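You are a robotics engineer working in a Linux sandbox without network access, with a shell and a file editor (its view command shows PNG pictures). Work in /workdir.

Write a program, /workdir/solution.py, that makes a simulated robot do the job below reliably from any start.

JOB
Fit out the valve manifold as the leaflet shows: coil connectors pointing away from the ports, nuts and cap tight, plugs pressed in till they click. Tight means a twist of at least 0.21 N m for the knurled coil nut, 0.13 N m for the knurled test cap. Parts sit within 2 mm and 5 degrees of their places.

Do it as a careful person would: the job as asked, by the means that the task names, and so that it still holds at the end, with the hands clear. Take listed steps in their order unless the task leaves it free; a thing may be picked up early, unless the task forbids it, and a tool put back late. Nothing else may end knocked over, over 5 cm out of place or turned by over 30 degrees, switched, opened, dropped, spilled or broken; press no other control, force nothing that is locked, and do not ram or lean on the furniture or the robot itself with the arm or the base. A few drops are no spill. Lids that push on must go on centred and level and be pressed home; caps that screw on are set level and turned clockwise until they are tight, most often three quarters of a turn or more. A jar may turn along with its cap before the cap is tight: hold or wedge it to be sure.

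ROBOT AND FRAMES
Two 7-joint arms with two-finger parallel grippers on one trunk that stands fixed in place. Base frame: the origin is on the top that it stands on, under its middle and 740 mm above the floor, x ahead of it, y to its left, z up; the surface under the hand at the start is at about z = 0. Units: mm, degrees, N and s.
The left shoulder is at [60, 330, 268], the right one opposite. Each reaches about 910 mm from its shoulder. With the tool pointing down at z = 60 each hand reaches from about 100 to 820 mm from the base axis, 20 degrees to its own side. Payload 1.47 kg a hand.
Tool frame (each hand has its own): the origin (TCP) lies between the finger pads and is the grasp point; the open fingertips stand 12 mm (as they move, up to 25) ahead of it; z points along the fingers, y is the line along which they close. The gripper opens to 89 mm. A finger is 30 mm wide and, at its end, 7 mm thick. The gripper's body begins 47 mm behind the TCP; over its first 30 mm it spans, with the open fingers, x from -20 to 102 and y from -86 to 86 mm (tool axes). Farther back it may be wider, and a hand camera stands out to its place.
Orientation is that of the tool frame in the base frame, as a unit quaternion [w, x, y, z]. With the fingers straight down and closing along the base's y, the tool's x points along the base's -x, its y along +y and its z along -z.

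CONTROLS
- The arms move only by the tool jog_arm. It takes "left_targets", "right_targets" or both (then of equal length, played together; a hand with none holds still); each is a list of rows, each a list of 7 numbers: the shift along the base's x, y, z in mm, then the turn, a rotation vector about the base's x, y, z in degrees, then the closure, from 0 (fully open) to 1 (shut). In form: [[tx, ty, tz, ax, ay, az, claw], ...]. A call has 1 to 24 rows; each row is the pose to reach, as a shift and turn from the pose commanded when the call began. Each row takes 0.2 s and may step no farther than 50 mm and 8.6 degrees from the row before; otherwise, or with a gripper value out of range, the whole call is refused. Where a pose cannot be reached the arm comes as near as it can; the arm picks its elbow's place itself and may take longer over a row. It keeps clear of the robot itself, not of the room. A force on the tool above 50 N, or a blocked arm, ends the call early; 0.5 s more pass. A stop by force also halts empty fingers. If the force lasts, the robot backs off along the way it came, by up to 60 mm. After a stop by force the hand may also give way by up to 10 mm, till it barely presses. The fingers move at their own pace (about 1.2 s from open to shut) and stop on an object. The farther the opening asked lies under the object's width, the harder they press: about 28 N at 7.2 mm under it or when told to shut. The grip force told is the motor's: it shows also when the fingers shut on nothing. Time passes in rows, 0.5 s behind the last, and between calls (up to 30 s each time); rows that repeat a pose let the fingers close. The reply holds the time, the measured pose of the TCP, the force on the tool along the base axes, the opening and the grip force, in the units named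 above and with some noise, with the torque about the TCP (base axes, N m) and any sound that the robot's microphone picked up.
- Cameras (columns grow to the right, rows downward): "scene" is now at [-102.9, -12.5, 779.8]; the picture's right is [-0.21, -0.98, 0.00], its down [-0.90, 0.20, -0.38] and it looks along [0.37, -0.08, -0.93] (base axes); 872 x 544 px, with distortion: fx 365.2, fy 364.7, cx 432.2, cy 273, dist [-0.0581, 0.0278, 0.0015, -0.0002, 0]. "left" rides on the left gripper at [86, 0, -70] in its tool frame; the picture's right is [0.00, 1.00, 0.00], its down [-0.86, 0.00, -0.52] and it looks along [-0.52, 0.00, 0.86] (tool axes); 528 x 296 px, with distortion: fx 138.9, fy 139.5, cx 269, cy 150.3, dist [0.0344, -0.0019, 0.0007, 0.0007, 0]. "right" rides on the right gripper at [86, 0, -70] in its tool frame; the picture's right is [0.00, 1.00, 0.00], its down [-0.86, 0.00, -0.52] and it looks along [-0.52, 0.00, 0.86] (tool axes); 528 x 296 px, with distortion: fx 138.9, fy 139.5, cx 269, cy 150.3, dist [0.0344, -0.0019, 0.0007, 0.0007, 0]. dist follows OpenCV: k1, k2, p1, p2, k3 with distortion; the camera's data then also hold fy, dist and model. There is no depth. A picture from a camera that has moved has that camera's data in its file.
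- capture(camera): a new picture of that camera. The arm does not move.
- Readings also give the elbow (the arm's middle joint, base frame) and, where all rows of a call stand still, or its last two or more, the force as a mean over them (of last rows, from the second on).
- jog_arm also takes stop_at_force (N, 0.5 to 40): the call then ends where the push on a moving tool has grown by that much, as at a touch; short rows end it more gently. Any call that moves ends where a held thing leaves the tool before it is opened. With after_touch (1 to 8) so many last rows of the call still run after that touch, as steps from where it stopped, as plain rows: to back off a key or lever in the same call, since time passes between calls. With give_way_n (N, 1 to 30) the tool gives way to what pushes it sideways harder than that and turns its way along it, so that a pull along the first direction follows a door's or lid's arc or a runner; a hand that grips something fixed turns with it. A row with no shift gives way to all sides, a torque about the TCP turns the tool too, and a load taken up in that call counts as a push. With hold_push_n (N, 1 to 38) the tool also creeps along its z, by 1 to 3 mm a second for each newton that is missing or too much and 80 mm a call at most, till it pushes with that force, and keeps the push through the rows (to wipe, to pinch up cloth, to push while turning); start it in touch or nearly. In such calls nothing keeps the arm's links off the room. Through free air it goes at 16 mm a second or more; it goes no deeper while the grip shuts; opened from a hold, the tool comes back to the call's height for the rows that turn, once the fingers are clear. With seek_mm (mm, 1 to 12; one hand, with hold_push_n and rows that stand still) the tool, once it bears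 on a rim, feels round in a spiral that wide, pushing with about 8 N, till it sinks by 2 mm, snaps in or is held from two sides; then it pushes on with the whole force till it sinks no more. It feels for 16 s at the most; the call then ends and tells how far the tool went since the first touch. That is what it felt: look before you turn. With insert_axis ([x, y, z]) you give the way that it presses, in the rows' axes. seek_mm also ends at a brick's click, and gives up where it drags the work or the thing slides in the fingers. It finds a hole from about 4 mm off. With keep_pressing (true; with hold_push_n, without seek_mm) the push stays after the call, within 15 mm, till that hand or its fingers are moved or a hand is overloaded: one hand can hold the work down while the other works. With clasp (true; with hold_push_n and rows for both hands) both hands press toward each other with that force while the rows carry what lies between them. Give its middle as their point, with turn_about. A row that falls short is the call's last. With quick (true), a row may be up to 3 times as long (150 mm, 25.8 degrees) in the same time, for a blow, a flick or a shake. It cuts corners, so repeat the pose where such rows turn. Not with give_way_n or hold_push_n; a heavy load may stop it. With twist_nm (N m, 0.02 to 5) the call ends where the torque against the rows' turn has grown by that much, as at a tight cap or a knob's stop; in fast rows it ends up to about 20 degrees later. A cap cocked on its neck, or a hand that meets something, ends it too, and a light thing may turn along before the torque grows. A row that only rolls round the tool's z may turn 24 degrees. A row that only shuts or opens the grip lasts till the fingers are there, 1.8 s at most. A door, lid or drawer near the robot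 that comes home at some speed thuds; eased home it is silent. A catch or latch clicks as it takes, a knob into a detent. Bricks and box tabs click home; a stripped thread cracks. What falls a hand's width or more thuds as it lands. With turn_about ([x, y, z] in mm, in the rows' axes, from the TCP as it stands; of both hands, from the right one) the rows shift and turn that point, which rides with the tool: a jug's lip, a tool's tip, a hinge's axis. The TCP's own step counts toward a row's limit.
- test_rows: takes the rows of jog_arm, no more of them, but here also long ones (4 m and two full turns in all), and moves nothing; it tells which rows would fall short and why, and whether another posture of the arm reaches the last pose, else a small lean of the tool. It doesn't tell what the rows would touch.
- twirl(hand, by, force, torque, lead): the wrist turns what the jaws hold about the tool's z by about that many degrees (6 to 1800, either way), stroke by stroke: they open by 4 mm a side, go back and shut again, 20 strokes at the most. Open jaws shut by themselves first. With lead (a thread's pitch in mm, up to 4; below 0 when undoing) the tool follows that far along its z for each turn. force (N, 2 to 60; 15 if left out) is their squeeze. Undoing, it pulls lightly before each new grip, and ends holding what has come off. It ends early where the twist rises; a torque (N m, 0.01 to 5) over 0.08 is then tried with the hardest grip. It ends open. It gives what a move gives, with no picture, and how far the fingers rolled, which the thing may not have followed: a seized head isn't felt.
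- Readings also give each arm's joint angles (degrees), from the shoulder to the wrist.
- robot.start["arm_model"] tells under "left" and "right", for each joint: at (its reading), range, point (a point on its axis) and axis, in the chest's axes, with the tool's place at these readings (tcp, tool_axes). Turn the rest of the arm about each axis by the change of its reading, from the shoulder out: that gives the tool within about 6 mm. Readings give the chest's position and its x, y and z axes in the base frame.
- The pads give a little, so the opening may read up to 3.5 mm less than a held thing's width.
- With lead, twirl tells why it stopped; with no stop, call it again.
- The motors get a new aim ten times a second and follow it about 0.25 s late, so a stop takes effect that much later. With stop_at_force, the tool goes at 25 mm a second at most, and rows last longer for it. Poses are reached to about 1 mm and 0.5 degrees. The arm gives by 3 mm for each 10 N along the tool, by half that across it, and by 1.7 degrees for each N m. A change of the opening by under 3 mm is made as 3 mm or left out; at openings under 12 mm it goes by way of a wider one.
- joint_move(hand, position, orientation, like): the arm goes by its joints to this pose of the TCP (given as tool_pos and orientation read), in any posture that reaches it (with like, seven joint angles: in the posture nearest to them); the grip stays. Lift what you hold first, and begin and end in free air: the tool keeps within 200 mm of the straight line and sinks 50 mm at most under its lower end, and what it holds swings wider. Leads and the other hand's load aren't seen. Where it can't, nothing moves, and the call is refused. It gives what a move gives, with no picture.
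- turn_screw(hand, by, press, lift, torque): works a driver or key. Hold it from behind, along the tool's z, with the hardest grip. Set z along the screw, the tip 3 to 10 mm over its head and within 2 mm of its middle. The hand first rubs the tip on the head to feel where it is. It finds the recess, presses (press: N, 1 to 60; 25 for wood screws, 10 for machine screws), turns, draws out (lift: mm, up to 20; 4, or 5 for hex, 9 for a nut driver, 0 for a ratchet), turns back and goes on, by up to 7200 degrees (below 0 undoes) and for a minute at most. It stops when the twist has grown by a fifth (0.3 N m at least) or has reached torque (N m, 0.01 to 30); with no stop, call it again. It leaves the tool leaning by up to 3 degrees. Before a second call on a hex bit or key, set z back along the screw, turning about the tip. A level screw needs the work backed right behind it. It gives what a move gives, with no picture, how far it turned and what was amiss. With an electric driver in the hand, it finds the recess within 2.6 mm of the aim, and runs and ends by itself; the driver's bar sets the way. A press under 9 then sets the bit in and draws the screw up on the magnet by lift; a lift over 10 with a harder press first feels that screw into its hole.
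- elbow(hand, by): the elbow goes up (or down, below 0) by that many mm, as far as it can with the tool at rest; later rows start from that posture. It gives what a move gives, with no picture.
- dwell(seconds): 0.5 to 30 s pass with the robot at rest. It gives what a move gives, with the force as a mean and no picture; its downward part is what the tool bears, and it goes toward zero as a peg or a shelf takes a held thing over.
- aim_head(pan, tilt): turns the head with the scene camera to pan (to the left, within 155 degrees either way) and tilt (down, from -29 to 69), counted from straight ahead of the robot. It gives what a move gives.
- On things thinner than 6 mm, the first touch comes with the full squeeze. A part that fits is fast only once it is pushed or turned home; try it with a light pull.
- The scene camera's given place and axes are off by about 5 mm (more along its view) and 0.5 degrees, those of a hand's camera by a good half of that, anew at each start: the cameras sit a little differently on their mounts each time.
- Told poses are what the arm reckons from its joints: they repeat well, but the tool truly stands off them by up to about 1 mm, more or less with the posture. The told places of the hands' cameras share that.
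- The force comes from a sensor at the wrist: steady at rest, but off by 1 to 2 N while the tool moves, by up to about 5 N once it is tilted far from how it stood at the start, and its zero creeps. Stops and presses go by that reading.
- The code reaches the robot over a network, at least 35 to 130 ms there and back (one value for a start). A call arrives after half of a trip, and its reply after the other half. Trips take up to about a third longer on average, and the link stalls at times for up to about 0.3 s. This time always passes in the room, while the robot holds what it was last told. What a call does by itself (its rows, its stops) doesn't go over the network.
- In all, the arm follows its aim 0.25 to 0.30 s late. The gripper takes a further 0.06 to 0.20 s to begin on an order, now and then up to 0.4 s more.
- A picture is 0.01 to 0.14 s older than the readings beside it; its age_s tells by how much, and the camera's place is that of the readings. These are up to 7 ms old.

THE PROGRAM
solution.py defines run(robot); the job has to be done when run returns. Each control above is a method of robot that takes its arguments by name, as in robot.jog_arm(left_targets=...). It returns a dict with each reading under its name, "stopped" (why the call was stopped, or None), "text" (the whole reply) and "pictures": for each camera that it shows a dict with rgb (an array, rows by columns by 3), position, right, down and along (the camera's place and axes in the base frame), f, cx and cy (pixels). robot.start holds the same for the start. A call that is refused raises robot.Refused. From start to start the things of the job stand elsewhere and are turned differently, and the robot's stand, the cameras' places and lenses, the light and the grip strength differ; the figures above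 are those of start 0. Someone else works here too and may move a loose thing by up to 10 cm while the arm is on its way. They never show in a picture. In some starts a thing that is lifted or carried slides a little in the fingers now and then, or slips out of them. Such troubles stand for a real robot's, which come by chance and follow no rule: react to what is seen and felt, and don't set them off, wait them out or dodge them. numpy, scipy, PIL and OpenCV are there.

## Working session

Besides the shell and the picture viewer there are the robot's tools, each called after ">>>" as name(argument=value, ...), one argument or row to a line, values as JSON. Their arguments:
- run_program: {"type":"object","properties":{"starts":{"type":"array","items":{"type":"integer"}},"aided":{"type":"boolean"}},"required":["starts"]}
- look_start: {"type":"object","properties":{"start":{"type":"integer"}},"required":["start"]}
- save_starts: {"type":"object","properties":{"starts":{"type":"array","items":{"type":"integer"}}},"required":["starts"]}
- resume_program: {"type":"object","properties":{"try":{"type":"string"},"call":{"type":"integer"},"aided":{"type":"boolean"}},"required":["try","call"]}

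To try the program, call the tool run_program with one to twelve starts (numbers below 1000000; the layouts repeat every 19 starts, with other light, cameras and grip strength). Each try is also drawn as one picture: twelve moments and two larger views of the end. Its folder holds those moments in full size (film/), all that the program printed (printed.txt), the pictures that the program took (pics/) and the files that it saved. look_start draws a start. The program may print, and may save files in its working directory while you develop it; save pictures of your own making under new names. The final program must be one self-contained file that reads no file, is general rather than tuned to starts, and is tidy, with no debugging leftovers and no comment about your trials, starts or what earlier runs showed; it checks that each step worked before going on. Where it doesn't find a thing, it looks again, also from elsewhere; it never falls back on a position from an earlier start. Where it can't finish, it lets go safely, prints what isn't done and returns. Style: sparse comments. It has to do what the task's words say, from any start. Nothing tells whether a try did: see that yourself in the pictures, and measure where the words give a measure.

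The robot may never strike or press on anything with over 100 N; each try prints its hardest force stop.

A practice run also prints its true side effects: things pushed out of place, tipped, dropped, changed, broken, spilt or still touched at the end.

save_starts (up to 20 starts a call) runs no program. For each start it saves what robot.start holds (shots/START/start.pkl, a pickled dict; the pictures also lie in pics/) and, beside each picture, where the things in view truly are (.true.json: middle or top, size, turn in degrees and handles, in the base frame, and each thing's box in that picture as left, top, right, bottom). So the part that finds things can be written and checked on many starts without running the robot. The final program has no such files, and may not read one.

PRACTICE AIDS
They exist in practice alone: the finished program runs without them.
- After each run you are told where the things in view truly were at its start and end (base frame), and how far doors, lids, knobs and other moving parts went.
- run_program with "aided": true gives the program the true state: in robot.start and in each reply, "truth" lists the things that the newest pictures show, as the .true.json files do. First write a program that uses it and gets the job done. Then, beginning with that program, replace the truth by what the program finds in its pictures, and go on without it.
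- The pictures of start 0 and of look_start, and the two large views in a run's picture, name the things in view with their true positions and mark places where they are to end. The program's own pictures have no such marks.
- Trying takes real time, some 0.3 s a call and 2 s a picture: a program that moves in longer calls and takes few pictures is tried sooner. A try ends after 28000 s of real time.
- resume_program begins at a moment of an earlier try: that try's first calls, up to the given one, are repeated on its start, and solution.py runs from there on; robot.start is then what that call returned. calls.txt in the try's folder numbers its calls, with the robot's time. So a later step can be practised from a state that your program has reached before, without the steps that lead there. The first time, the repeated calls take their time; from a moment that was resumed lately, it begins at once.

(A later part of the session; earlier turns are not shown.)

View /workdir/runs/002_start6/pics/000_scene.png

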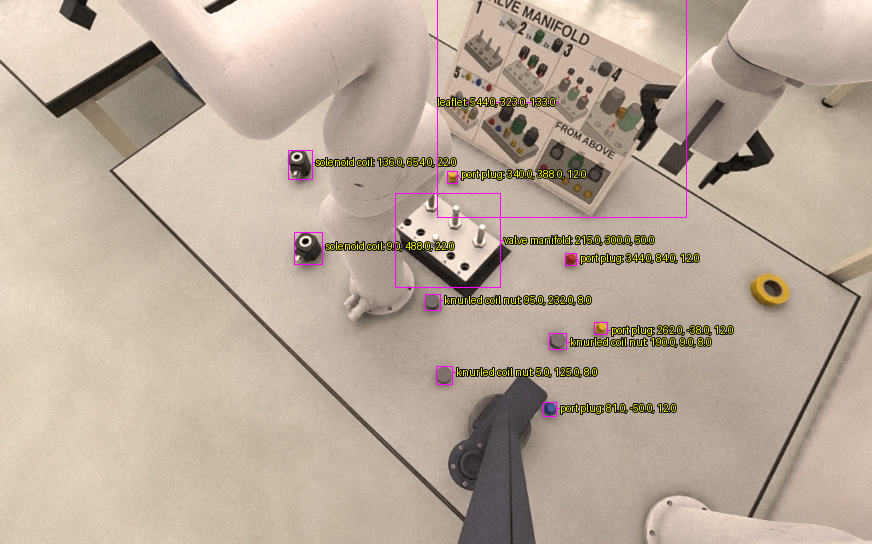

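```bash
cd /workdir; python3 -c "
import pickle,numpy as np
np.set_printoptions(suppress=True,precision=2,linewidth=200)
for s in range(19):
    d=pickle.load(open(f'shots/{s}/start.pkl','rb'))
    p=d['pictures']
    print(s,'L',d['left_tool_pos'],d['left_joint angles'],'R',d['right_tool_pos'],d['right_joint angles'],d['head pan, tilt'])
    print('    ',p['scene']['position'],p['scene']['f'],p['scene']['rgb'].shape,p['left']['f'],p['left']['rgb'].shape,p['left']['dist'],p['right']['f'],d['left_orientation'],d['right_orientation'],d['arm_model']['left']['point'][0])
"
```

```text
0 L [438.6, 148.5, 263.3] [39.7, -11.1, -13.1, 122.6, -2.7, 68.1, -152.2] R [484.7, -332.1, 250.8] [78.4, -30.1, -67.1, 121.7, -28.9, 73.2, -156.5] [-12.4, 67.8]
     [-102.9  -12.5  779.8] 365.2 (544, 872, 3) 138.9 (296, 528, 3) [ 0.03 -0.    0.    0.    0.  ] 138.9 [0.001, 0.001, 1.0, -0.001] [0.0, 0.0, 1.0, 0.0] [60.0, 330.0, 0.0]
1 L [380.3, 94.3, 357.2] [37.9, -15.5, -1.3, 111.7, -0.4, 83.7, -143.3] R [380.2, -264.1, 305.5] [72.6, -45.6, -42.6, 130.1, -29.0, 87.3, -138.6] [-6.6, 64.1]
     [-97.1  -7.2 783.8] 419.1 (544, 872, 3) 138.9 (296, 528, 3) [ 0.03 -0.    0.    0.    0.  ] 138.9 [0.0, 0.0, 1.0, 0.0] [0.0, 0.0, 1.0, 0.0] [60.0, 330.0, 0.0]
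2 L [462.6, 271.5, 263.0] [77.2, -28.7, -58.4, 123.9, -25.3, 73.8, -150.1] R [364.9, -142.8, 338.5] [60.1, -25.8, -22.3, 121.5, -9.6, 82.6, -138.9] [3.7, 64.9]
     [-97.8   4.  782.9] 371.3 (544, 872, 3) 138.9 (296, 528, 3) [ 0.03 -0.    0.    0.    0.  ] 138.9 [0.0, 0.0, 1.0, 0.001] [0.0, 0.001, 1.0, 0.001] [60.0, 330.0, 0.0]
3 L [356.0, 163.5, 322.6] [69.9, -32.8, -30.4, 126.6, -16.1, 82.7, -134.3] R [454.2, -89.0, 262.6] [27.3, -2.6, 4.1, 114.1, 0.1, 68.5, -148.6] [5.6, 65.0]
     [-98.    6.  782.9] 457.4 (544, 872, 3) 138.9 (296, 528, 3) [ 0.03 -0.    0.    0.    0.  ] 138.9 [0.0, 0.0, 1.0, 0.0] [0.0, 0.001, 1.0, -0.001] [60.0, 330.0, 0.0]
4 L [341.6, 498.7, 361.1] [-54.2, -30.3, 16.7, 121.8, 8.4, 87.4, 140.0] R [456.0, 79.7, 254.6] [42.5, 18.7, 4.2, 88.5, -1.4, 72.7, -133.1] [22.1, 67.1]
     [-105.    22.3  780.5] 344.2 (544, 872, 3) 138.9 (296, 528, 3) [ 0.03 -0.    0.    0.    0.  ] 138.9 [0.0, 0.0, 1.0, 0.0] [0.0, 0.001, 1.0, 0.0] [60.0, 330.0, 0.0]
5 L [403.0, 227.2, 291.3] [68.0, -32.9, -40.5, 128.5, -21.2, 78.4, -143.4] R [379.1, -98.9, 317.4] [53.5, -17.2, -15.1, 119.2, -4.5, 77.5, -139.9] [-1.4, 65.7]
     [-98.8  -1.5 782. ] 466.2 (544, 872, 3) 138.9 (296, 528, 3) [ 0.03 -0.    0.    0.    0.  ] 138.9 [0.001, 0.001, 1.0, 0.0] [0.0, 0.0, 1.0, 0.0] [60.0, 330.0, 0.0]
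6 L [68.5, 730.5, 347.3] [-86.9, -15.0, -1.6, 113.0, -0.5, 82.1, 91.6] R [389.5, 42.9, 315.8] [43.8, 3.6, 4.9, 98.3, -0.3, 78.1, -131.2] [41.3, 65.8]
     [-114.1   40.4  781.9] 435.5 (544, 872, 3) 138.9 (296, 528, 3) [ 0.03 -0.    0.    0.    0.  ] 138.9 [0.0, 0.0, 1.0, 0.0] [0.0, 0.001, 1.0, 0.0] [60.0, 330.0, 0.0]
7 L [462.0, 30.7, 337.7] [26.6, 4.4, 10.6, 93.8, -0.8, 81.8, -142.7] R [377.5, -267.5, 335.8] [72.9, -45.5, -40.6, 125.4, -27.6, 91.9, -139.1] [-11.4, 63.8]
     [-97.5 -12.6 784. ] 455.0 (544, 872, 3) 138.9 (296, 528, 3) [ 0.03 -0.    0.    0.    0.  ] 138.9 [0.001, 0.0, 1.0, 0.0] [0.001, 0.0, 1.0, 0.001] [60.0, 330.0, 0.0]
8 L [461.7, -25.4, 308.9] [31.0, 11.7, 12.0, 89.5, -2.4, 79.1, -136.9] R [407.5, -390.8, 324.2] [-59.8, -33.1, 37.5, 124.0, 19.5, 83.7, 150.7] [-4.0, 60.9]
     [-92.3  -4.8 786.8] 344.3 (544, 872, 3) 138.9 (296, 528, 3) [ 0.03 -0.    0.    0.    0.  ] 138.9 [0.0, 0.0, 1.0, 0.0] [0.0, 0.0, 1.0, 0.0] [60.0, 330.0, 0.0]
9 L [340.0, 314.2, 341.2] [54.9, -49.2, -31.4, 130.4, -23.3, 94.0, -148.6] R [496.6, -47.5, 352.8] [10.6, 9.6, 25.2, 85.7, -4.1, 85.6, -144.2] [8.3, 65.2]
     [-98.7   8.9 782.5] 452.9 (544, 872, 3) 138.9 (296, 528, 3) [ 0.03 -0.    0.    0.    0.  ] 138.9 [0.0, 0.0, 1.0, 0.0] [0.0, 0.0, 1.0, 0.0] [60.0, 330.0, 0.0]
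10 L [358.1, 157.8, 354.8] [61.4, -28.6, -23.3, 120.4, -11.0, 86.3, -138.7] R [431.4, -167.5, 277.5] [82.7, -23.6, -50.6, 122.6, -18.8, 73.7, -140.1] [-5.8, 64.3]
     [-97.1  -6.4 783.6] 458.7 (544, 872, 3) 138.9 (296, 528, 3) [ 0.03 -0.    0.    0.    0.  ] 138.9 [0.0, 0.0, 1.0, 0.0] [0.0, 0.0, 1.0, 0.0] [60.0, 330.0, 0.0]
11 L [419.5, 295.7, 251.7] [65.7, -36.6, -49.3, 133.2, -28.1, 74.6, -149.3] R [459.9, -50.2, 254.4] [27.3, 2.6, 7.9, 109.5, -0.4, 67.9, -144.8] [14.3, 67.9]
     [-103.4   14.5  779.7] 434.9 (544, 872, 3) 138.9 (296, 528, 3) [ 0.03 -0.    0.    0.    0.  ] 138.9 [0.0, 0.0, 1.0, 0.001] [0.0, 0.0, 1.0, 0.0] [60.0, 330.0, 0.0]
12 L [424.2, 185.5, 287.3] [38.8, -17.4, -15.1, 124.3, -4.7, 72.6, -154.2] R [370.5, -126.4, 316.6] [63.3, -23.4, -24.6, 123.0, -9.7, 78.7, -137.5] [1.7, 66.2]
     [-99.5   1.8 781.4] 464.3 (544, 872, 3) 138.9 (296, 528, 3) [ 0.03 -0.    0.    0.    0.  ] 138.9 [0.0, 0.0, 1.0, 0.0] [0.0, 0.0, 1.0, 0.0] [60.0, 330.0, 0.0]
13 L [378.4, 454.0, 337.4] [-46.6, -28.6, 19.3, 124.2, 9.2, 83.1, 149.3] R [462.8, 7.4, 297.8] [30.2, 9.3, 10.7, 94.3, -1.8, 76.6, -138.8] [27.3, 64.7]
     [-104.4   28.7  783.2] 446.0 (544, 872, 3) 138.9 (296, 528, 3) [ 0.03 -0.    0.    0.    0.  ] 138.9 [0.0, 0.0, 1.0, 0.0] [0.0, 0.0, 1.0, 0.0] [60.0, 330.0, 0.0]
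14 L [403.3, 226.9, 326.5] [83.1, -40.4, -47.0, 121.9, -28.4, 88.5, -135.3] R [449.1, -113.1, 260.8] [31.1, -5.8, -1.9, 117.9, -0.1, 67.9, -150.8] [2.5, 63.1]
     [-95.4   2.8 784.8] 341.8 (544, 872, 3) 138.9 (296, 528, 3) [ 0.03 -0.    0.    0.    0.  ] 138.9 [0.001, 0.0, 1.0, 0.001] [0.0, -0.001, 1.0, 0.001] [60.0, 330.0, 0.0]
15 L [350.5, 302.0, 326.6] [61.9, -50.1, -35.6, 131.4, -26.5, 92.5, -144.0] R [462.6, 8.0, 306.3] [30.0, 9.4, 11.0, 92.9, -1.8, 78.0, -138.7] [7.6, 65.9]
     [-99.6   8.1 781.8] 407.6 (544, 872, 3) 138.9 (296, 528, 3) [ 0.03 -0.    0.    0.    0.  ] 138.9 [0.001, 0.0, 1.0, -0.001] [0.0, 0.0, 1.0, 0.0] [60.0, 330.0, 0.0]
16 L [387.2, 480.5, 340.1] [-36.3, -23.3, 9.2, 121.0, 3.7, 82.0, 151.6] R [462.6, 19.1, 314.6] [36.0, 10.7, 5.7, 89.7, -1.3, 79.6, -138.2] [19.6, 61.4]
     [-97.2  22.3 786.8] 366.6 (544, 872, 3) 138.9 (296, 528, 3) [ 0.03 -0.    0.    0.    0.  ] 138.9 [0.0, 0.001, 1.0, 0.0] [0.002, 0.0, 1.0, -0.001] [60.0, 330.0, 0.0]
17 L [377.0, 107.0, 313.3] [44.7, -18.1, -8.2, 121.1, -2.5, 76.8, -142.5] R [430.2, -367.5, 298.2] [-57.8, -29.6, 41.8, 125.2, 19.7, 78.6, 156.0] [-9.8, 66.4]
     [-100.6  -10.3  781.2] 384.2 (544, 872, 3) 138.9 (296, 528, 3) [ 0.03 -0.    0.    0.    0.  ] 138.9 [0.0, 0.0, 1.0, -0.001] [-0.001, 0.0, 1.0, 0.001] [60.0, 330.0, 0.0]
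18 L [327.3, 214.9, 357.4] [52.7, -39.0, -19.3, 127.2, -12.0, 90.2, -142.5] R [445.3, -126.5, 270.4] [46.8, -8.3, -17.9, 118.5, -2.7, 69.5, -149.9] [23.3, 67.4]
     [-105.8   23.3  780.2] 402.7 (544, 872, 3) 138.9 (296, 528, 3) [ 0.03 -0.    0.    0.    0.  ] 138.9 [0.0, 0.0, 1.0, 0.0] [0.0, 0.0, 1.0, 0.0] [60.0, 330.0, 0.0]
```

```bash
cd /workdir; cat > base0.py <<'E'
import numpy as np, pickle, time
from scipy.spatial.transform import Rotation as Rot
np.set_printoptions(suppress=True,precision=2,linewidth=200)
DOWN=np.diag([-1.,1,-1])
def Rz(a): return Rot.from_euler('z',a,degrees=True).as_matrix()
class B:
    def __init__(s,robot):
        s.r=robot; s.last=robot.start; s.claw={h:0. if robot.start[h+'_width']>85 else 1. for h in('left','right')}; s.log=[]
    def pose(s,h):
        q=s.last[h+'_orientation']
        return np.array(s.last[h+'_tool_pos']),Rot.from_quat([q[1],q[2],q[3],q[0]]).as_matrix()
    def call(s,name,**k):
        t=time.time()
        s.last=getattr(s.r,name)(**k); s.dt=time.time()-t
        return s.last
    def go(s,h,p,yaw=None,claw=None,step=45,R=None,**k):
        p0,R0=s.pose(h)
        if R is None: R=R0 if yaw is None else Rz(yaw)@DOWN
        rv=Rot.from_matrix(R@R0.T).as_rotvec(degrees=True); d=np.array(p)-p0
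        if claw is not None: s.claw[h]=claw
        n=int(max(1,np.ceil(np.linalg.norm(d)/step),np.ceil(np.linalg.norm(rv)/8.3)))
        rows=[[*map(float,d*i/n),*map(float,rv*i/n),s.claw[h]] for i in range(1,n+1)]
        r=s.call('jog_arm',**{h+'_targets':rows[:24]},**k)
        if n>24 and not r['stopped']: return s.go(h,p,R=R,step=step,**k)
        s.show(h); return r
    def show(s,h,tag=''):
        r=s.last; p,R=s.pose(h)
        print(tag,h,'t',r['clock'],p,'yaw %.1f'%np.degrees(np.arctan2(-R[1,0],-R[0,0])),'F',r[h+'_ft_force'],'M',r[h+'_moment'],'w',r[h+'_width'],r[h+'_gripper_force'],'q',r[h+'_joint angles'],r['stopped'],'dt%.1f'%s.dt,list(r.get('pictures',{}) or {}))
    def cap(s,c):
        r=s.call('capture',camera=c); s.log.append(r); return r
    def dump(s): pickle.dump(s.log,open('log.pkl','wb'))
E
cat base0.py > solution.py; cat >> solution.py <<'E'
def run(robot):
    b=B(robot)
    print(robot.start.get('truth'))
    print([x for x in dir(robot) if not x.startswith('_')])
    r=b.go('left',[300,-50,260],0); print(r['text']); print(r.keys())
    r=b.cap('left'); print(r['text'],b.dt); print(r.get('truth'))
    for p,y in [([265,-50,180],0),([265,-50,130],0),([290,-50,115],0),([265,-50,130],-45),([265,-50,130],-90),([265,-50,130],-135),([265,-50,130],-175),([265,-50,130],-90)]:
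        b.go('left',p,y); b.cap('left')
    b.go('left',[294,136,130],-45); b.cap('left')
    b.go('left',[294,136,80],-45); b.cap('left')
    b.go('left',[229,130,90],-45); b.cap('left')
    b.go('left',[160,66,90],-45); b.cap('left')
    b.go('left',[160,66,50],-45); b.cap('left')
    b.cap('scene'); print(b.dt)
    print(robot.test_rows(left_targets=[[0,0,100,0,0,0,0],[0,600,100,0,0,120,0]]))
    b.dump()
E
```

```text
(no output)
```

>>> run_program(
  starts=[0],
  aided=true,
)

```text
start 0: the program crashed; ended at 2 s after 2 calls; force stops 0; side effects: none; picture: runs/003_start0/film.png
truly, at the start (base frame, mm): solenoid coil middle [294.0, 136.0, 22.0], turned 17.0 degrees; solenoid coil middle [99.0, 155.0, 22.0], turned 155.0 degrees; solenoid coil middle [291.0, 238.0, 22.0], turned -46.0 degrees; knurled coil nut middle [229.0, 130.0, 8.0], turned -145.0 degrees; knurled coil nut middle [319.0, -258.0, 8.0], turned -179.0 degrees; knurled coil nut middle [420.0, -47.0, 8.0], turned 40.0 degrees; knurled test cap middle [160.0, 66.0, 10.0], turned 12.0 degrees; port plug middle [189.0, -341.0, 12.0], turned 144.0 degrees; port plug middle [370.0, -229.0, 12.0], turned -57.0 degrees; port plug middle [168.0, -222.0, 12.0], turned 148.0 degrees; port plug middle [158.0, -118.0, 12.0], turned 162.0 degrees; leaflet middle [582.0, -68.0, 133.0], turned -87.0 degrees; valve manifold middle [265.0, -50.0, 50.0], turned -90.0 degrees; insulating tape middle [600.0, -600.0, 10.0], turned -90.0 degrees; box of nitrile gloves middle [620.0, 480.0, 33.0], turned -84.0 degrees
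truly, at the end (base frame, mm): solenoid coil middle [294.0, 136.0, 22.0], turned 17.0 degrees; solenoid coil middle [99.0, 155.0, 22.0], turned 155.0 degrees; solenoid coil middle [291.0, 238.0, 22.0], turned -46.0 degrees; knurled coil nut middle [229.0, 130.0, 8.0], turned -145.0 degrees; knurled coil nut middle [319.0, -258.0, 8.0], turned -179.0 degrees; knurled coil nut middle [420.0, -47.0, 8.0], turned 40.0 degrees; knurled test cap middle [160.0, 66.0, 10.0], turned 12.0 degrees; port plug middle [189.0, -341.0, 12.0], turned 144.0 degrees; port plug middle [370.0, -229.0, 12.0], turned -57.0 degrees; port plug middle [168.0, -222.0, 12.0], turned 148.0 degrees; port plug middle [158.0, -118.0, 12.0], turned 162.0 degrees; valve manifold middle [265.0, -50.0, 50.0], turned -90.0 degrees; leaflet middle [582.0, -68.0, 133.0], turned -87.0 degrees; insulating tape middle [600.0, -600.0, 10.0], turned -90.0 degrees
{'name': 'solenoid coil', 'centre': [294.0, 136.0, 22.0], 'size': [38.0, 57.0, 44.0], 'yaw': 17.0, 'tilt': 0, 'foot_top_z': [0.0, 44.0]}, {'name': 'solenoid coil', 'centre': [99.0, 155.0, 22.0], 'size': [38.0, 57.0, 44.0], 'yaw': 155.0, 'tilt': 0, 'foot_top_z': [0.0, 44.0]}, {'name': 'solenoid coil', 'centre': [291.0, 238.0, 22.0], 'size': [38.0, 57.0, 44.0], 'yaw': -46.0, 'tilt': 0, 'foot_top_z': [0.0, 44.0]}, {'name': 'knurled coil nut', 'centre': [229.0, 130.0, 8.0], 'size': [28.0, 28.0, 16.0], 'yaw': -145.0, 'tilt': 0, 'foot_top_z': [0.0, 16.0]}, {'name': 'knurled coil nut', 'centre': [319.0, -258.0, 8.0], 'size': [28.0, 28.0, 16.0], 'yaw': -179.0, 'tilt': 0, 'foot_top_z': [0.0, 16.0]}, {'name': 'knurled coil nut', 'centre': [420.0, -47.0, 8.0], 'size': [28.0, 28.0, 16.0], 'yaw': 40.0, 'tilt': 0, 'foot_top_z': [0.0, 16.0]}, {'name': 'knurled test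 cap', 'centre': [160.0, 66.0, 10.0], 'size': [22.0, 22.0, 19.0], 'yaw': 12.0, 'tilt': 0, 'foot_top_z': [0.0, 19.0]}, {'name': 'port plug', 'centre': [189.0, -341.0, 12.0], 'size': [23.0, 23.0, 23.0], 'yaw': 144.0, 'tilt': 0, 'foot_top_z': [0.0, 23.0]}, {'name': 'port plug', 'centre': [370.0, -229.0, 12.0], 'size': [23.0, 23.0, 23.0], 'yaw': -57.0, 'tilt': 0, 'foot_top_z': [0.0, 23.0]}, {'name': 'port plug', 'centre': [168.0, -222.0, 12.0], 'size': [23.0, 23.0, 23.0], 'yaw': 148.0, 'tilt': 0, 'foot_top_z': [0.0, 23.0]}, {'name': 'port plug', 'centre': [158.0, -118.0, 12.0], 'size': [23.0, 23.0, 23.0], 'yaw': 162.0, 'tilt': 0, 'foot_top_z': [0.0, 23.0]}, {'name': 'valve manifold', 'centre': [265.0, -50.0, 50.0], 'size': [190.0, 110.0, 94.0], 'yaw': -90.0, 'tilt': 0, 'foot_top_z': [3.0, 97.0]}, {'name': 'leaflet', 'centre': [582.0, -68.0, 133.0], 'size': [420.0, 193.0, 265.0], 'yaw': -87.0, 'tilt': 0, 'foot_top_z': [0.0, 265.0]}, {'name': 'insulating tape', 'centre': [600.0, -600.0, 10.0], 'size': [62.0, 62.0, 19.0], 'yaw': -90.0, 'tilt': 0, 'foot_top_z': [0.0, 19.0]}]
Traceback (most recent call last):
  File "solution.py", line 39, in run
    b.go('left',p,y); b.cap('left')
    ~~~~^^^^^^^^^^^^
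  File "solution.py", line 17, in go
    p0,R0=s.pose(h)
          ~~~~~~^^^
  File "solution.py", line 10, in pose
    q=s.last[h+'_orientation']
      ~~~~~~^^^^^^^^^^^^^^^^^^
KeyError: 'left_orientation'
```

```bash
cd /workdir; cut -c1-900 runs/003_start0/printed.txt | head -40; ls -R runs/003_start0 | head -40
python3 - <<'E'
s=open('base0.py').read()
s=s.replace("r=s.call('capture',camera=c); s.log.append(r); return r","r=s.r.capture(camera=c); s.log.append({**s.last,**r}); return r")
s=s.replace("DOWN=np","import builtins\n_f=open('out.txt','w')\ndef print(*a): builtins.print(*a,file=_f,flush=True)\nDOWN=np")
open('base0.py','w').write(s)
t=open('solution.py').read()
t=t[t.index('def run(robot)'):].replace("; print(r.get('truth'))","").replace("    print(robot.start.get('truth'))\n","")
open('solution.py','w').write(s+t)
E
```

```text
[{'name': 'solenoid coil', 'centre': [294.0, 136.0, 22.0], 'size': [38.0, 57.0, 44.0], 'yaw': 17.0, 'tilt': 0, 'foot_top_z': [0.0, 44.0]}, {'name': 'solenoid coil', 'centre': [99.0, 155.0, 22.0], 'size': [38.0, 57.0, 44.0], 'yaw': 155.0, 'tilt': 0, 'foot_top_z': [0.0, 44.0]}, {'name': 'solenoid coil', 'centre': [291.0, 238.0, 22.0], 'size': [38.0, 57.0, 44.0], 'yaw': -46.0, 'tilt': 0, 'foot_top_z': [0.0, 44.0]}, {'name': 'knurled coil nut', 'centre': [229.0, 130.0, 8.0], 'size': [28.0, 28.0, 16.0], 'yaw': -145.0, 'tilt': 0, 'foot_top_z': [0.0, 16.0]}, {'name': 'knurled coil nut', 'centre': [319.0, -258.0, 8.0], 'size': [28.0, 28.0, 16.0], 'yaw': -179.0, 'tilt': 0, 'foot_top_z': [0.0, 16.0]}, {'name': 'knurled coil nut', 'centre': [420.0, -47.0, 8.0], 'size': [28.0, 28.0, 16.0], 'yaw': 40.0, 'tilt': 0, 'foot_top_z': [0.0, 16.0]}, {'name': 'knurled test cap', 'centre': [160.0, 66.0, 10.0],
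['Refused', 'start']
 left t 1.9 [299.7 -50.1 260.1] yaw -0.1 F [-0.2, 0.1, -0.4] M [-0.04, -0.04, 0.0] w 88.8 0.0 q [51.7, -5.0, 5.9, 117.2, 0.4, 67.8, -122.7] None dt1.7 []
clock: 1.9
left_tool_pos: [299.7, -50.1, 260.1]
left_orientation: [0.001, 0.001, 1.0, 0.0]
left_ft_force: [-0.2, 0.1, -0.4]
left_moment: [-0.04, -0.04, 0.0]
left_width: 88.8
left_gripper_force: 0.0
left_joint angles: [51.7, -5.0, 5.9, 117.2, 0.4, 67.8, -122.7]
left_elbow: [72.1, 306.1, 564.0]
right_tool_pos: [484.7, -332.2, 250.8]
right_orientation: [0.0, 0.0, 1.0, 0.0]
right_ft_force: [0.0, 0.1, 0.1]
right_moment: [-0.01, -0.01, -0.01]
right_width: 88.8
right_gripper_force: 0.1
right_joint angles: [78.4, -30.1, -67.1, 121.7, -28.9, 73.2, -156.5]
right_elbow: [81.1, -466.0, 532.0]
left joints allow a turn about the tool's z of: [50.0, -300.0]
chest position: [0.0, 0.0, 267.9]
chest axes: [[1.0, 0.0, 0.0], [0.0, 1.0, 0.0], [0.0, 0.0, 1.0]]
head pan, tilt: [-12.4, 67.8]
dict_keys(['stopped', 'text', 'clock', 'left_tool_pos', 'left_orientation', 'left_ft_force', 'left_moment', 'left_width', 'left_gripper_force', 'left_joint angles', 'left_elbow', 'right_tool_pos', 'right_orientation', 'right_ft_force', 'right_moment', 'right_width', 'right_gripper_force', 'right_joint angles', 'right_elbow', "left joints allow a turn about the tool's z of", 'chest position', 'chest axes', 'head pan, tilt', 'truth', 'pictures'])
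taken 0.9487903118133545
[{'name': 'solenoid coil', 'centre': [294.0, 136.0, 22.0], 'size': [38.0, 57.0, 44.0], 'yaw': 17.0, 'tilt': 0, 'foot_top_z': [0.0, 44.0]}, {'name': 'solenoid coil', 'centre': [99.0, 155.0, 22.0], 'size': [38.0, 57.0, 44.0], 'yaw': 155.0, 'tilt': 0, 'foot_top_z': [0.0, 44.0]}, {'name': 'solenoid coil', 'centre': [291.0, 238.0, 22.0], 'size': [38.0, 57.0, 44.0], 'yaw': -46.0, 'tilt': 0, 'foot_top_z': [0.0, 44.0]}, {'name': 'knurled coil nut', 'centre': [229.0, 130.0, 8.0], 'size': [28.0, 28.0, 16.0], 'yaw': -145.0, 'tilt': 0, 'foot_top_z': [0.0, 16.0]}, {'name': 'knurled coil nut', 'centre': [319.0, -258.0, 8.0], 'size': [28.0, 28.0, 16.0], 'yaw': -179.0, 'tilt': 0, 'foot_top_z': [0.0, 16.0]}, {'name': 'knurled coil nut', 'centre': [420.0, -47.0, 8.0], 'size': [28.0, 28.0, 16.0], 'yaw': 40.0, 'tilt': 0, 'foot_top_z': [0.0, 16.0]}, {'name': 'knurled test cap', 'centre': [160.0, 66.0, 10.0],
Traceback (most recent call last):
  File "solution.py", line 39, in run
    b.go('left',p,y); b.cap('left')
    ~~~~^^^^^^^^^^^^
  File "solution.py", line 17, in go
    p0,R0=s.pose(h)
          ~~~~~~^^^
  File "solution.py", line 10, in pose
    q=s.last[h+'_orientation']
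runs/003_start0:
calls.txt
film
film.png
pics
printed.txt
solution.py

runs/003_start0/film:
00_0s.png
01_0s.png
02_0s.png
03_0s.png
04_0s.png
05_0s.png
06_2s.png
07_2s.png
08_2s.png
09_2s.png
10_2s.png
11_2s.png

runs/003_start0/pics:
000_left.json
000_left.png
000_right.json
000_right.png
000_scene.json
000_scene.png
002_left.json
002_left.png
```

>>> run_program(
  starts=[0],
  aided=true,
)

```text
start 0: the program ran to its end; ended at 22 s after 30 calls; force stops 0; side effects: none; picture: runs/004_start0/film.png
truly, at the start (base frame, mm): solenoid coil middle [294.0, 136.0, 22.0], turned 17.0 degrees; solenoid coil middle [99.0, 155.0, 22.0], turned 155.0 degrees; solenoid coil middle [291.0, 238.0, 22.0], turned -46.0 degrees; knurled coil nut middle [229.0, 130.0, 8.0], turned -145.0 degrees; knurled coil nut middle [319.0, -258.0, 8.0], turned -179.0 degrees; knurled coil nut middle [420.0, -47.0, 8.0], turned 40.0 degrees; knurled test cap middle [160.0, 66.0, 10.0], turned 12.0 degrees; port plug middle [189.0, -341.0, 12.0], turned 144.0 degrees; port plug middle [370.0, -229.0, 12.0], turned -57.0 degrees; port plug middle [168.0, -222.0, 12.0], turned 148.0 degrees; port plug middle [158.0, -118.0, 12.0], turned 162.0 degrees; leaflet middle [582.0, -68.0, 133.0], turned -87.0 degrees; valve manifold middle [265.0, -50.0, 50.0], turned -90.0 degrees; insulating tape middle [600.0, -600.0, 10.0], turned -90.0 degrees; box of nitrile gloves middle [620.0, 480.0, 33.0], turned -84.0 degrees
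truly, at the end (base frame, mm): solenoid coil middle [294.0, 136.0, 22.0], turned 17.0 degrees; solenoid coil middle [99.0, 155.0, 22.0], turned 155.0 degrees; solenoid coil middle [291.0, 238.0, 22.0], turned -46.0 degrees; knurled coil nut middle [229.0, 130.0, 8.0], turned -145.0 degrees; knurled coil nut middle [319.0, -258.0, 8.0], turned -179.0 degrees; knurled coil nut middle [420.0, -47.0, 8.0], turned 40.0 degrees; knurled test cap middle [160.0, 66.0, 10.0], turned 12.0 degrees; port plug middle [189.0, -341.0, 12.0], turned 144.0 degrees; port plug middle [370.0, -229.0, 12.0], turned -57.0 degrees; port plug middle [168.0, -222.0, 12.0], turned 148.0 degrees; port plug middle [158.0, -118.0, 12.0], turned 162.0 degrees; valve manifold middle [265.0, -50.0, 50.0], turned -90.0 degrees; leaflet middle [582.0, -68.0, 133.0], turned -87.0 degrees; insulating tape middle [600.0, -600.0, 10.0], turned -90.0 degrees
```

```bash
cd /workdir; ls runs/004_start0 runs/004_start0/pics | tr '\n' ' '; grep -E "^ left t|text|^[0-9]" runs/004_start0/out.txt | cut -c1-700; cat > sheet.py <<'E'
import cv2,numpy as np,sys,glob
def sheet(ims,out,cols=3,labels=None):
    ims=[i.copy() for i in ims]
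    if labels:
        for i,l in zip(ims,labels): cv2.putText(i,str(l),(3,14),0,.5,(0,0,255),1)
    h=max(i.shape[0] for i in ims); w=max(i.shape[1] for i in ims)
    ims=[cv2.copyMakeBorder(i,0,h-i.shape[0],0,w-i.shape[1],0) for i in ims]
    while len(ims)%cols: ims.append(ims[0]*0)
    cv2.imwrite(out,np.vstack([np.hstack(ims[k:k+cols]) for k in range(0,len(ims),cols)]))
if __name__=='__main__':
    fs=sys.argv[3:]
    sheet([cv2.imread(f) for f in fs],sys.argv[1],int(sys.argv[2]),[f.split('/')[-1] for f in fs])
E
python3 sheet.py v/a.png 3 $(ls runs/004_start0/pics/*left.png | tail -n +3)
```

```text
runs/004_start0: calls.txt film film.png log.pkl out.txt pics printed.txt solution.py  runs/004_start0/pics: 000_left.json 000_left.png 000_right.json 000_right.png 000_scene.json 000_scene.png 002_left.json 002_left.png 004_left.json 004_left.png 006_left.json 006_left.png 009_left.json 009_left.png 011_left.json 011_left.png 014_left.json 014_left.png 016_left.json 016_left.png 018_left.json 018_left.png 020_left.json 020_left.png 023_left.json 023_left.png 025_left.json 025_left.png 027_left.json 027_left.png 029_left.json 029_left.png 031_left.json 031_left.png 032_scene.json 032_scene.png  left t 1.9 [299.7 -50.1 260.1] yaw -0.1 F [-0.2, 0.1, -0.4] M [-0.04, -0.04, 0.0] w 88.8 0.0 q [51.7, -5.0, 5.9, 117.2, 0.4, 67.8, -122.7] None dt1.6 []
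dict_keys(['stopped', 'text', 'clock', 'left_tool_pos', 'left_orientation', 'left_ft_force', 'left_moment', 'left_width', 'left_gripper_force', 'left_joint angles', 'left_elbow', 'right_tool_pos', 'right_orientation', 'right_ft_force', 'right_moment', 'right_width', 'right_gripper_force', 'right_joint angles', 'right_elbow', "left joints allow a turn about the tool's z of", 'chest position', 'chest axes', 'head pan, tilt', 'truth', 'pictures'])
 left t 3.0 [265.  -49.7 181. ] yaw -0.0 F [0.4, -0.2, -0.9] M [0.0, 0.06, 0.0] w 88.8 0.3 q [53.1, -4.0, 8.4, 129.6, 0.8, 54.5, -118.9] None dt1.4 []
 left t 4.2 [265.2 -49.6 129.2] yaw 0.0 F [0.0, 0.4, -0.7] M [-0.07, -0.01, 0.01] w 88.8 0.1 q [52.8, 0.9, 8.8, 133.5, -0.1, 45.8, -118.3] None dt1.1 []
 left t 5.2 [290.5 -50.5 115.1] yaw -0.0 F [0.2, 0.4, -0.8] M [-0.07, 0.03, 0.0] w 88.8 0.1 q [51.1, 4.8, 7.6, 131.5, -0.7, 43.9, -120.7] None dt1.3 []
 left t 7.2 [264.3 -50.5 129.8] yaw -45.0 F [-0.3, 0.2, -0.8] M [-0.03, -0.05, 0.01] w 88.8 0.1 q [50.6, 0.6, 11.2, 133.7, -0.3, 45.4, -162.9] None dt1.8 []
 left t 11.0 [265.3 -50.  129.8] yaw -89.9 F [-0.1, 0.4, -0.4] M [-0.05, -0.02, 0.0] w 88.8 0.1 q [-22.7, 46.7, 93.5, 129.5, -52.6, 66.3, -169.9] None dt3.3 []
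 left t 12.6 [265.  -49.8 130. ] yaw -109.9 F [-0.3, 0.2, -0.5] M [-0.05, -0.06, 0.0] w 88.8 0.0 q [-9.3, 103.8, 113.5, 126.2, -87.6, 116.6, -175.3] None dt2.0 []
 left t 13.6 [265.1 -49.9 129.9] yaw -110.0 F [-0.7, 0.3, -0.3] M [-0.04, -0.11, 0.0] w 88.8 0.1 q [-9.2, 103.7, 113.4, 126.1, -87.6, 116.7, -175.3] None dt0.9 []
 left t 15.0 [265.  -49.  129.8] yaw -90.2 F [-0.2, 0.5, -0.1] M [-0.08, -0.01, 0.0] w 88.8 0.1 q [-11.0, 99.4, 111.2, 126.3, -85.1, 112.6, -155.7] None dt1.7 []
 left t 17.0 [293.6 135.5 129.9] yaw -44.9 F [0.4, 0.9, 0.3] M [-0.14, 0.06, 0.0] w 88.8 0.1 q [-53.7, 97.6, 113.2, 150.4, -73.5, 107.8, -127.2] None dt1.9 []
 left t 18.2 [293.6 136.6  80. ] yaw -45.0 F [0.3, 0.2, -0.5] M [-0.03, 0.05, 0.01] w 88.8 0.0 q [-57.0, 97.8, 103.2, 153.0, -81.3, 103.5, -128.8] None dt1.4 []
 left t 19.4 [229.  129.6  90. ] yaw -44.8 F [-0.3, 0.4, -0.6] M [-0.06, -0.05, 0.0] w 88.8 0.1 q [-55.2, 97.8, 106.8, 160.9, -76.8, 102.7, -118.8] None dt1.2 []
 left t 20.8 [160.3  65.7  90.1] yaw -45.0 F [-0.1, -0.3, -0.6] M [0.02, -0.01, -0.01] w 88.8 0.1 q [-33.2, 91.9, 105.6, 157.2, -76.4, 97.8, -100.4] None dt1.1 []
 left t 21.8 [160.7  65.4  50.3] yaw -45.2 F [0.4, 0.4, -0.1] M [-0.06, 0.06, 0.0] w 88.8 0.0 q [-34.7, 91.9, 96.8, 158.7, -84.3, 94.2, -101.1] None dt1.0 []
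0.9527318477630615
{'stopped': None, 'text': "left hand would fall short: row 2 (row 2: the arm would meet the robot's body; short by 438.0 mm and 88.0 degrees; another posture of the arm reaches the last pose)", 'left hand would fall short': "row 2 (row 2: the arm would meet the robot's body; short by 438.0 mm and 88.0 degrees; another posture of the arm reaches the last pose)", 'truth': [{'name': 'solenoid coil', 'centre': [294.0, 136.0, 22.0], 'size': [38.0, 57.0, 44.0], 'yaw': 17.0, 'tilt': 0, 'foot_top_z': [0.0, 44.0]}, {'name': 'solenoid coil', 'centre': [99.0, 155.0, 22.0], 'size': [38.0, 57.0, 44.0], 'yaw': 155.0, 'tilt': 0, 'foot_top_z': [0.0, 44.0]}, {'name': 'solenoid coil', 'centre': [291.0, 238.0,
```

View /workdir/v/a.png

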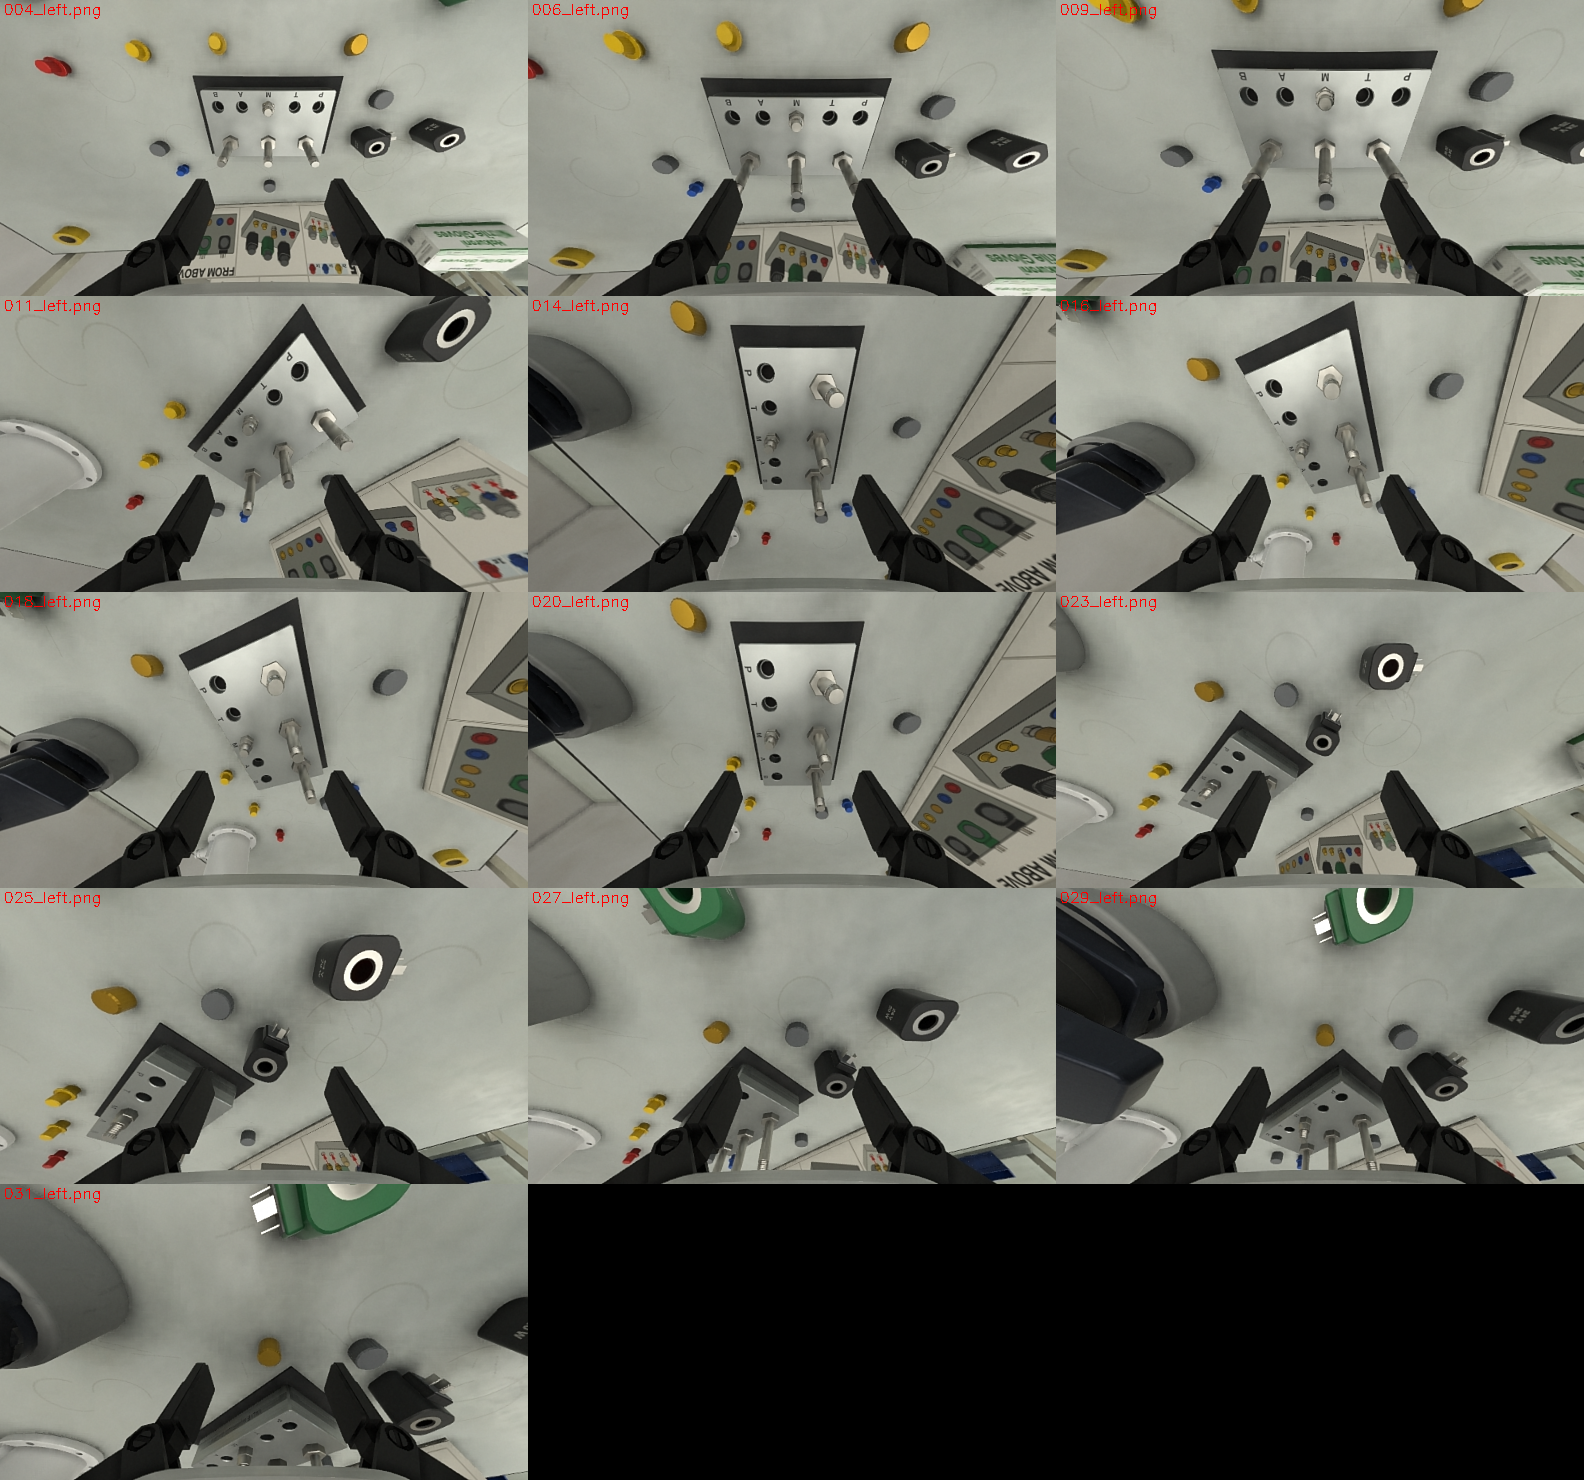

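```bash
cd /workdir; cat base0.py > solution.py; cat >> solution.py <<'E'
def look(b,h,target,az,el,dist):
    # camera looks at target from azimuth az, elevation el
    al=-np.array([np.cos(np.radians(el))*np.cos(np.radians(az)),np.cos(np.radians(el))*np.sin(np.radians(az)),np.sin(np.radians(el))])
    C=np.array(target)-al*dist
    r=np.cross([0,0,1],al); r/=np.linalg.norm(r); d=np.cross(al,r)
    Rc=np.c_[r,d,al]; T=np.c_[[0,1,0],[-.856,0,-.517],[-.517,0,.856]]
    R=Rot.from_matrix(Rc@T.T).as_matrix(); p=C-R@[86,0,-70]
    return p,R
def run(robot):
    b=B(robot)
    b.go('right',[350,-250,200],30)
    for p,y in [([370,-229,60],30),([370,-229,25],30),([370,-229,12],30),([370,-229,100],30),([319,-258,50],30),([319,-258,12],30),([319,-258,100],30)]:
        b.go('right',p,y if 0 else 0); b.cap('right')
    b.go('right',[400,-330,250],0)
    b.go('left',[330,-50,200],0)
    for p in [[330,-50,140],[345,-50,125],[300,-20,125],[300,-80,125],[360,-50,125],[300,-50,170],[300,0,170],[300,-100,170]]:
        b.go('left',p,0); b.cap('left')
    b.go('left',[300,136,170],0)
    for p,y in [([380,136,70],0),([330,136,70],0),([294,130,70],17),([294,130,30],17),([294,130,100],17),([160,66,100],45),([160,66,50],45),([160,66,14],45),([160,66,100],45)]:
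        b.go('left',p,y); b.cap('left')
    b.dump()
E
```

```text
(no output)
```

```bash
cd /workdir; sed -i "s/b.go('right',\[350,-250,200\],30)/b.go('right',[350,-250,200],0)/" solution.py
```

```text
(no output)
```

>>> run_program(
  starts=[0],
)

```text
start 0: the program ran to its end; ended at 37 s after 52 calls; force stops 0; side effects: none; picture: runs/005_start0/film.png
truly, at the start (base frame, mm): solenoid coil middle [294.0, 136.0, 22.0], turned 17.0 degrees; solenoid coil middle [99.0, 155.0, 22.0], turned 155.0 degrees; solenoid coil middle [291.0, 238.0, 22.0], turned -46.0 degrees; knurled coil nut middle [229.0, 130.0, 8.0], turned -145.0 degrees; knurled coil nut middle [319.0, -258.0, 8.0], turned -179.0 degrees; knurled coil nut middle [420.0, -47.0, 8.0], turned 40.0 degrees; knurled test cap middle [160.0, 66.0, 10.0], turned 12.0 degrees; port plug middle [189.0, -341.0, 12.0], turned 144.0 degrees; port plug middle [370.0, -229.0, 12.0], turned -57.0 degrees; port plug middle [168.0, -222.0, 12.0], turned 148.0 degrees; port plug middle [158.0, -118.0, 12.0], turned 162.0 degrees; leaflet middle [582.0, -68.0, 133.0], turned -87.0 degrees; valve manifold middle [265.0, -50.0, 50.0], turned -90.0 degrees; insulating tape middle [600.0, -600.0, 10.0], turned -90.0 degrees; box of nitrile gloves middle [620.0, 480.0, 33.0], turned -84.0 degrees
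truly, at the end (base frame, mm): solenoid coil middle [294.0, 136.0, 22.0], turned 17.0 degrees; solenoid coil middle [99.0, 155.0, 22.0], turned 155.0 degrees; solenoid coil middle [291.0, 238.0, 22.0], turned -46.0 degrees; knurled coil nut middle [229.0, 130.0, 8.0], turned -145.0 degrees; knurled coil nut middle [319.0, -258.0, 8.0], turned -179.0 degrees; knurled coil nut middle [420.0, -47.0, 8.0], turned 40.0 degrees; knurled test cap middle [160.0, 66.0, 10.0], turned 12.0 degrees; port plug middle [189.0, -341.0, 12.0], turned 144.0 degrees; port plug middle [370.0, -229.0, 12.0], turned -57.0 degrees; port plug middle [168.0, -222.0, 12.0], turned 148.0 degrees; port plug middle [158.0, -118.0, 12.0], turned 162.0 degrees; valve manifold middle [265.0, -50.0, 50.0], turned -90.0 degrees; leaflet middle [582.0, -68.0, 133.0], turned -87.0 degrees; insulating tape middle [600.0, -600.0, 10.0], turned -90.0 degrees
```

```bash
cd /workdir; R=$(ls -d runs/* | tail -1); python3 - $R <<'E'
import sys,pickle,cv2,numpy as np
from sheet import sheet
L=pickle.load(open(sys.argv[1]+'/log.pkl','rb'))
ims=[list(l['pictures'].values())[0]['rgb'][:,:,::-1] for l in L]
def z(i,x,y,w=60,h=50,k=4): return cv2.resize(ims[i][y-h:y+h,x-w:x+w],None,fx=k,fy=k,interpolation=cv2.INTER_CUBIC)
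sel=[0,1,2,4,5,15,16,17,18,21,22]
sheet([z(i,268,160 if i!=15 else 70,64,60,3) for i in sel],'v/a.png',4,sel)
sheet([cv2.resize(ims[i][0:260,110:430],None,fx=2.5,fy=2.5,interpolation=cv2.INTER_CUBIC) for i in (8,9)],'v/b.png',2)
E
```

```text
(no output)
```

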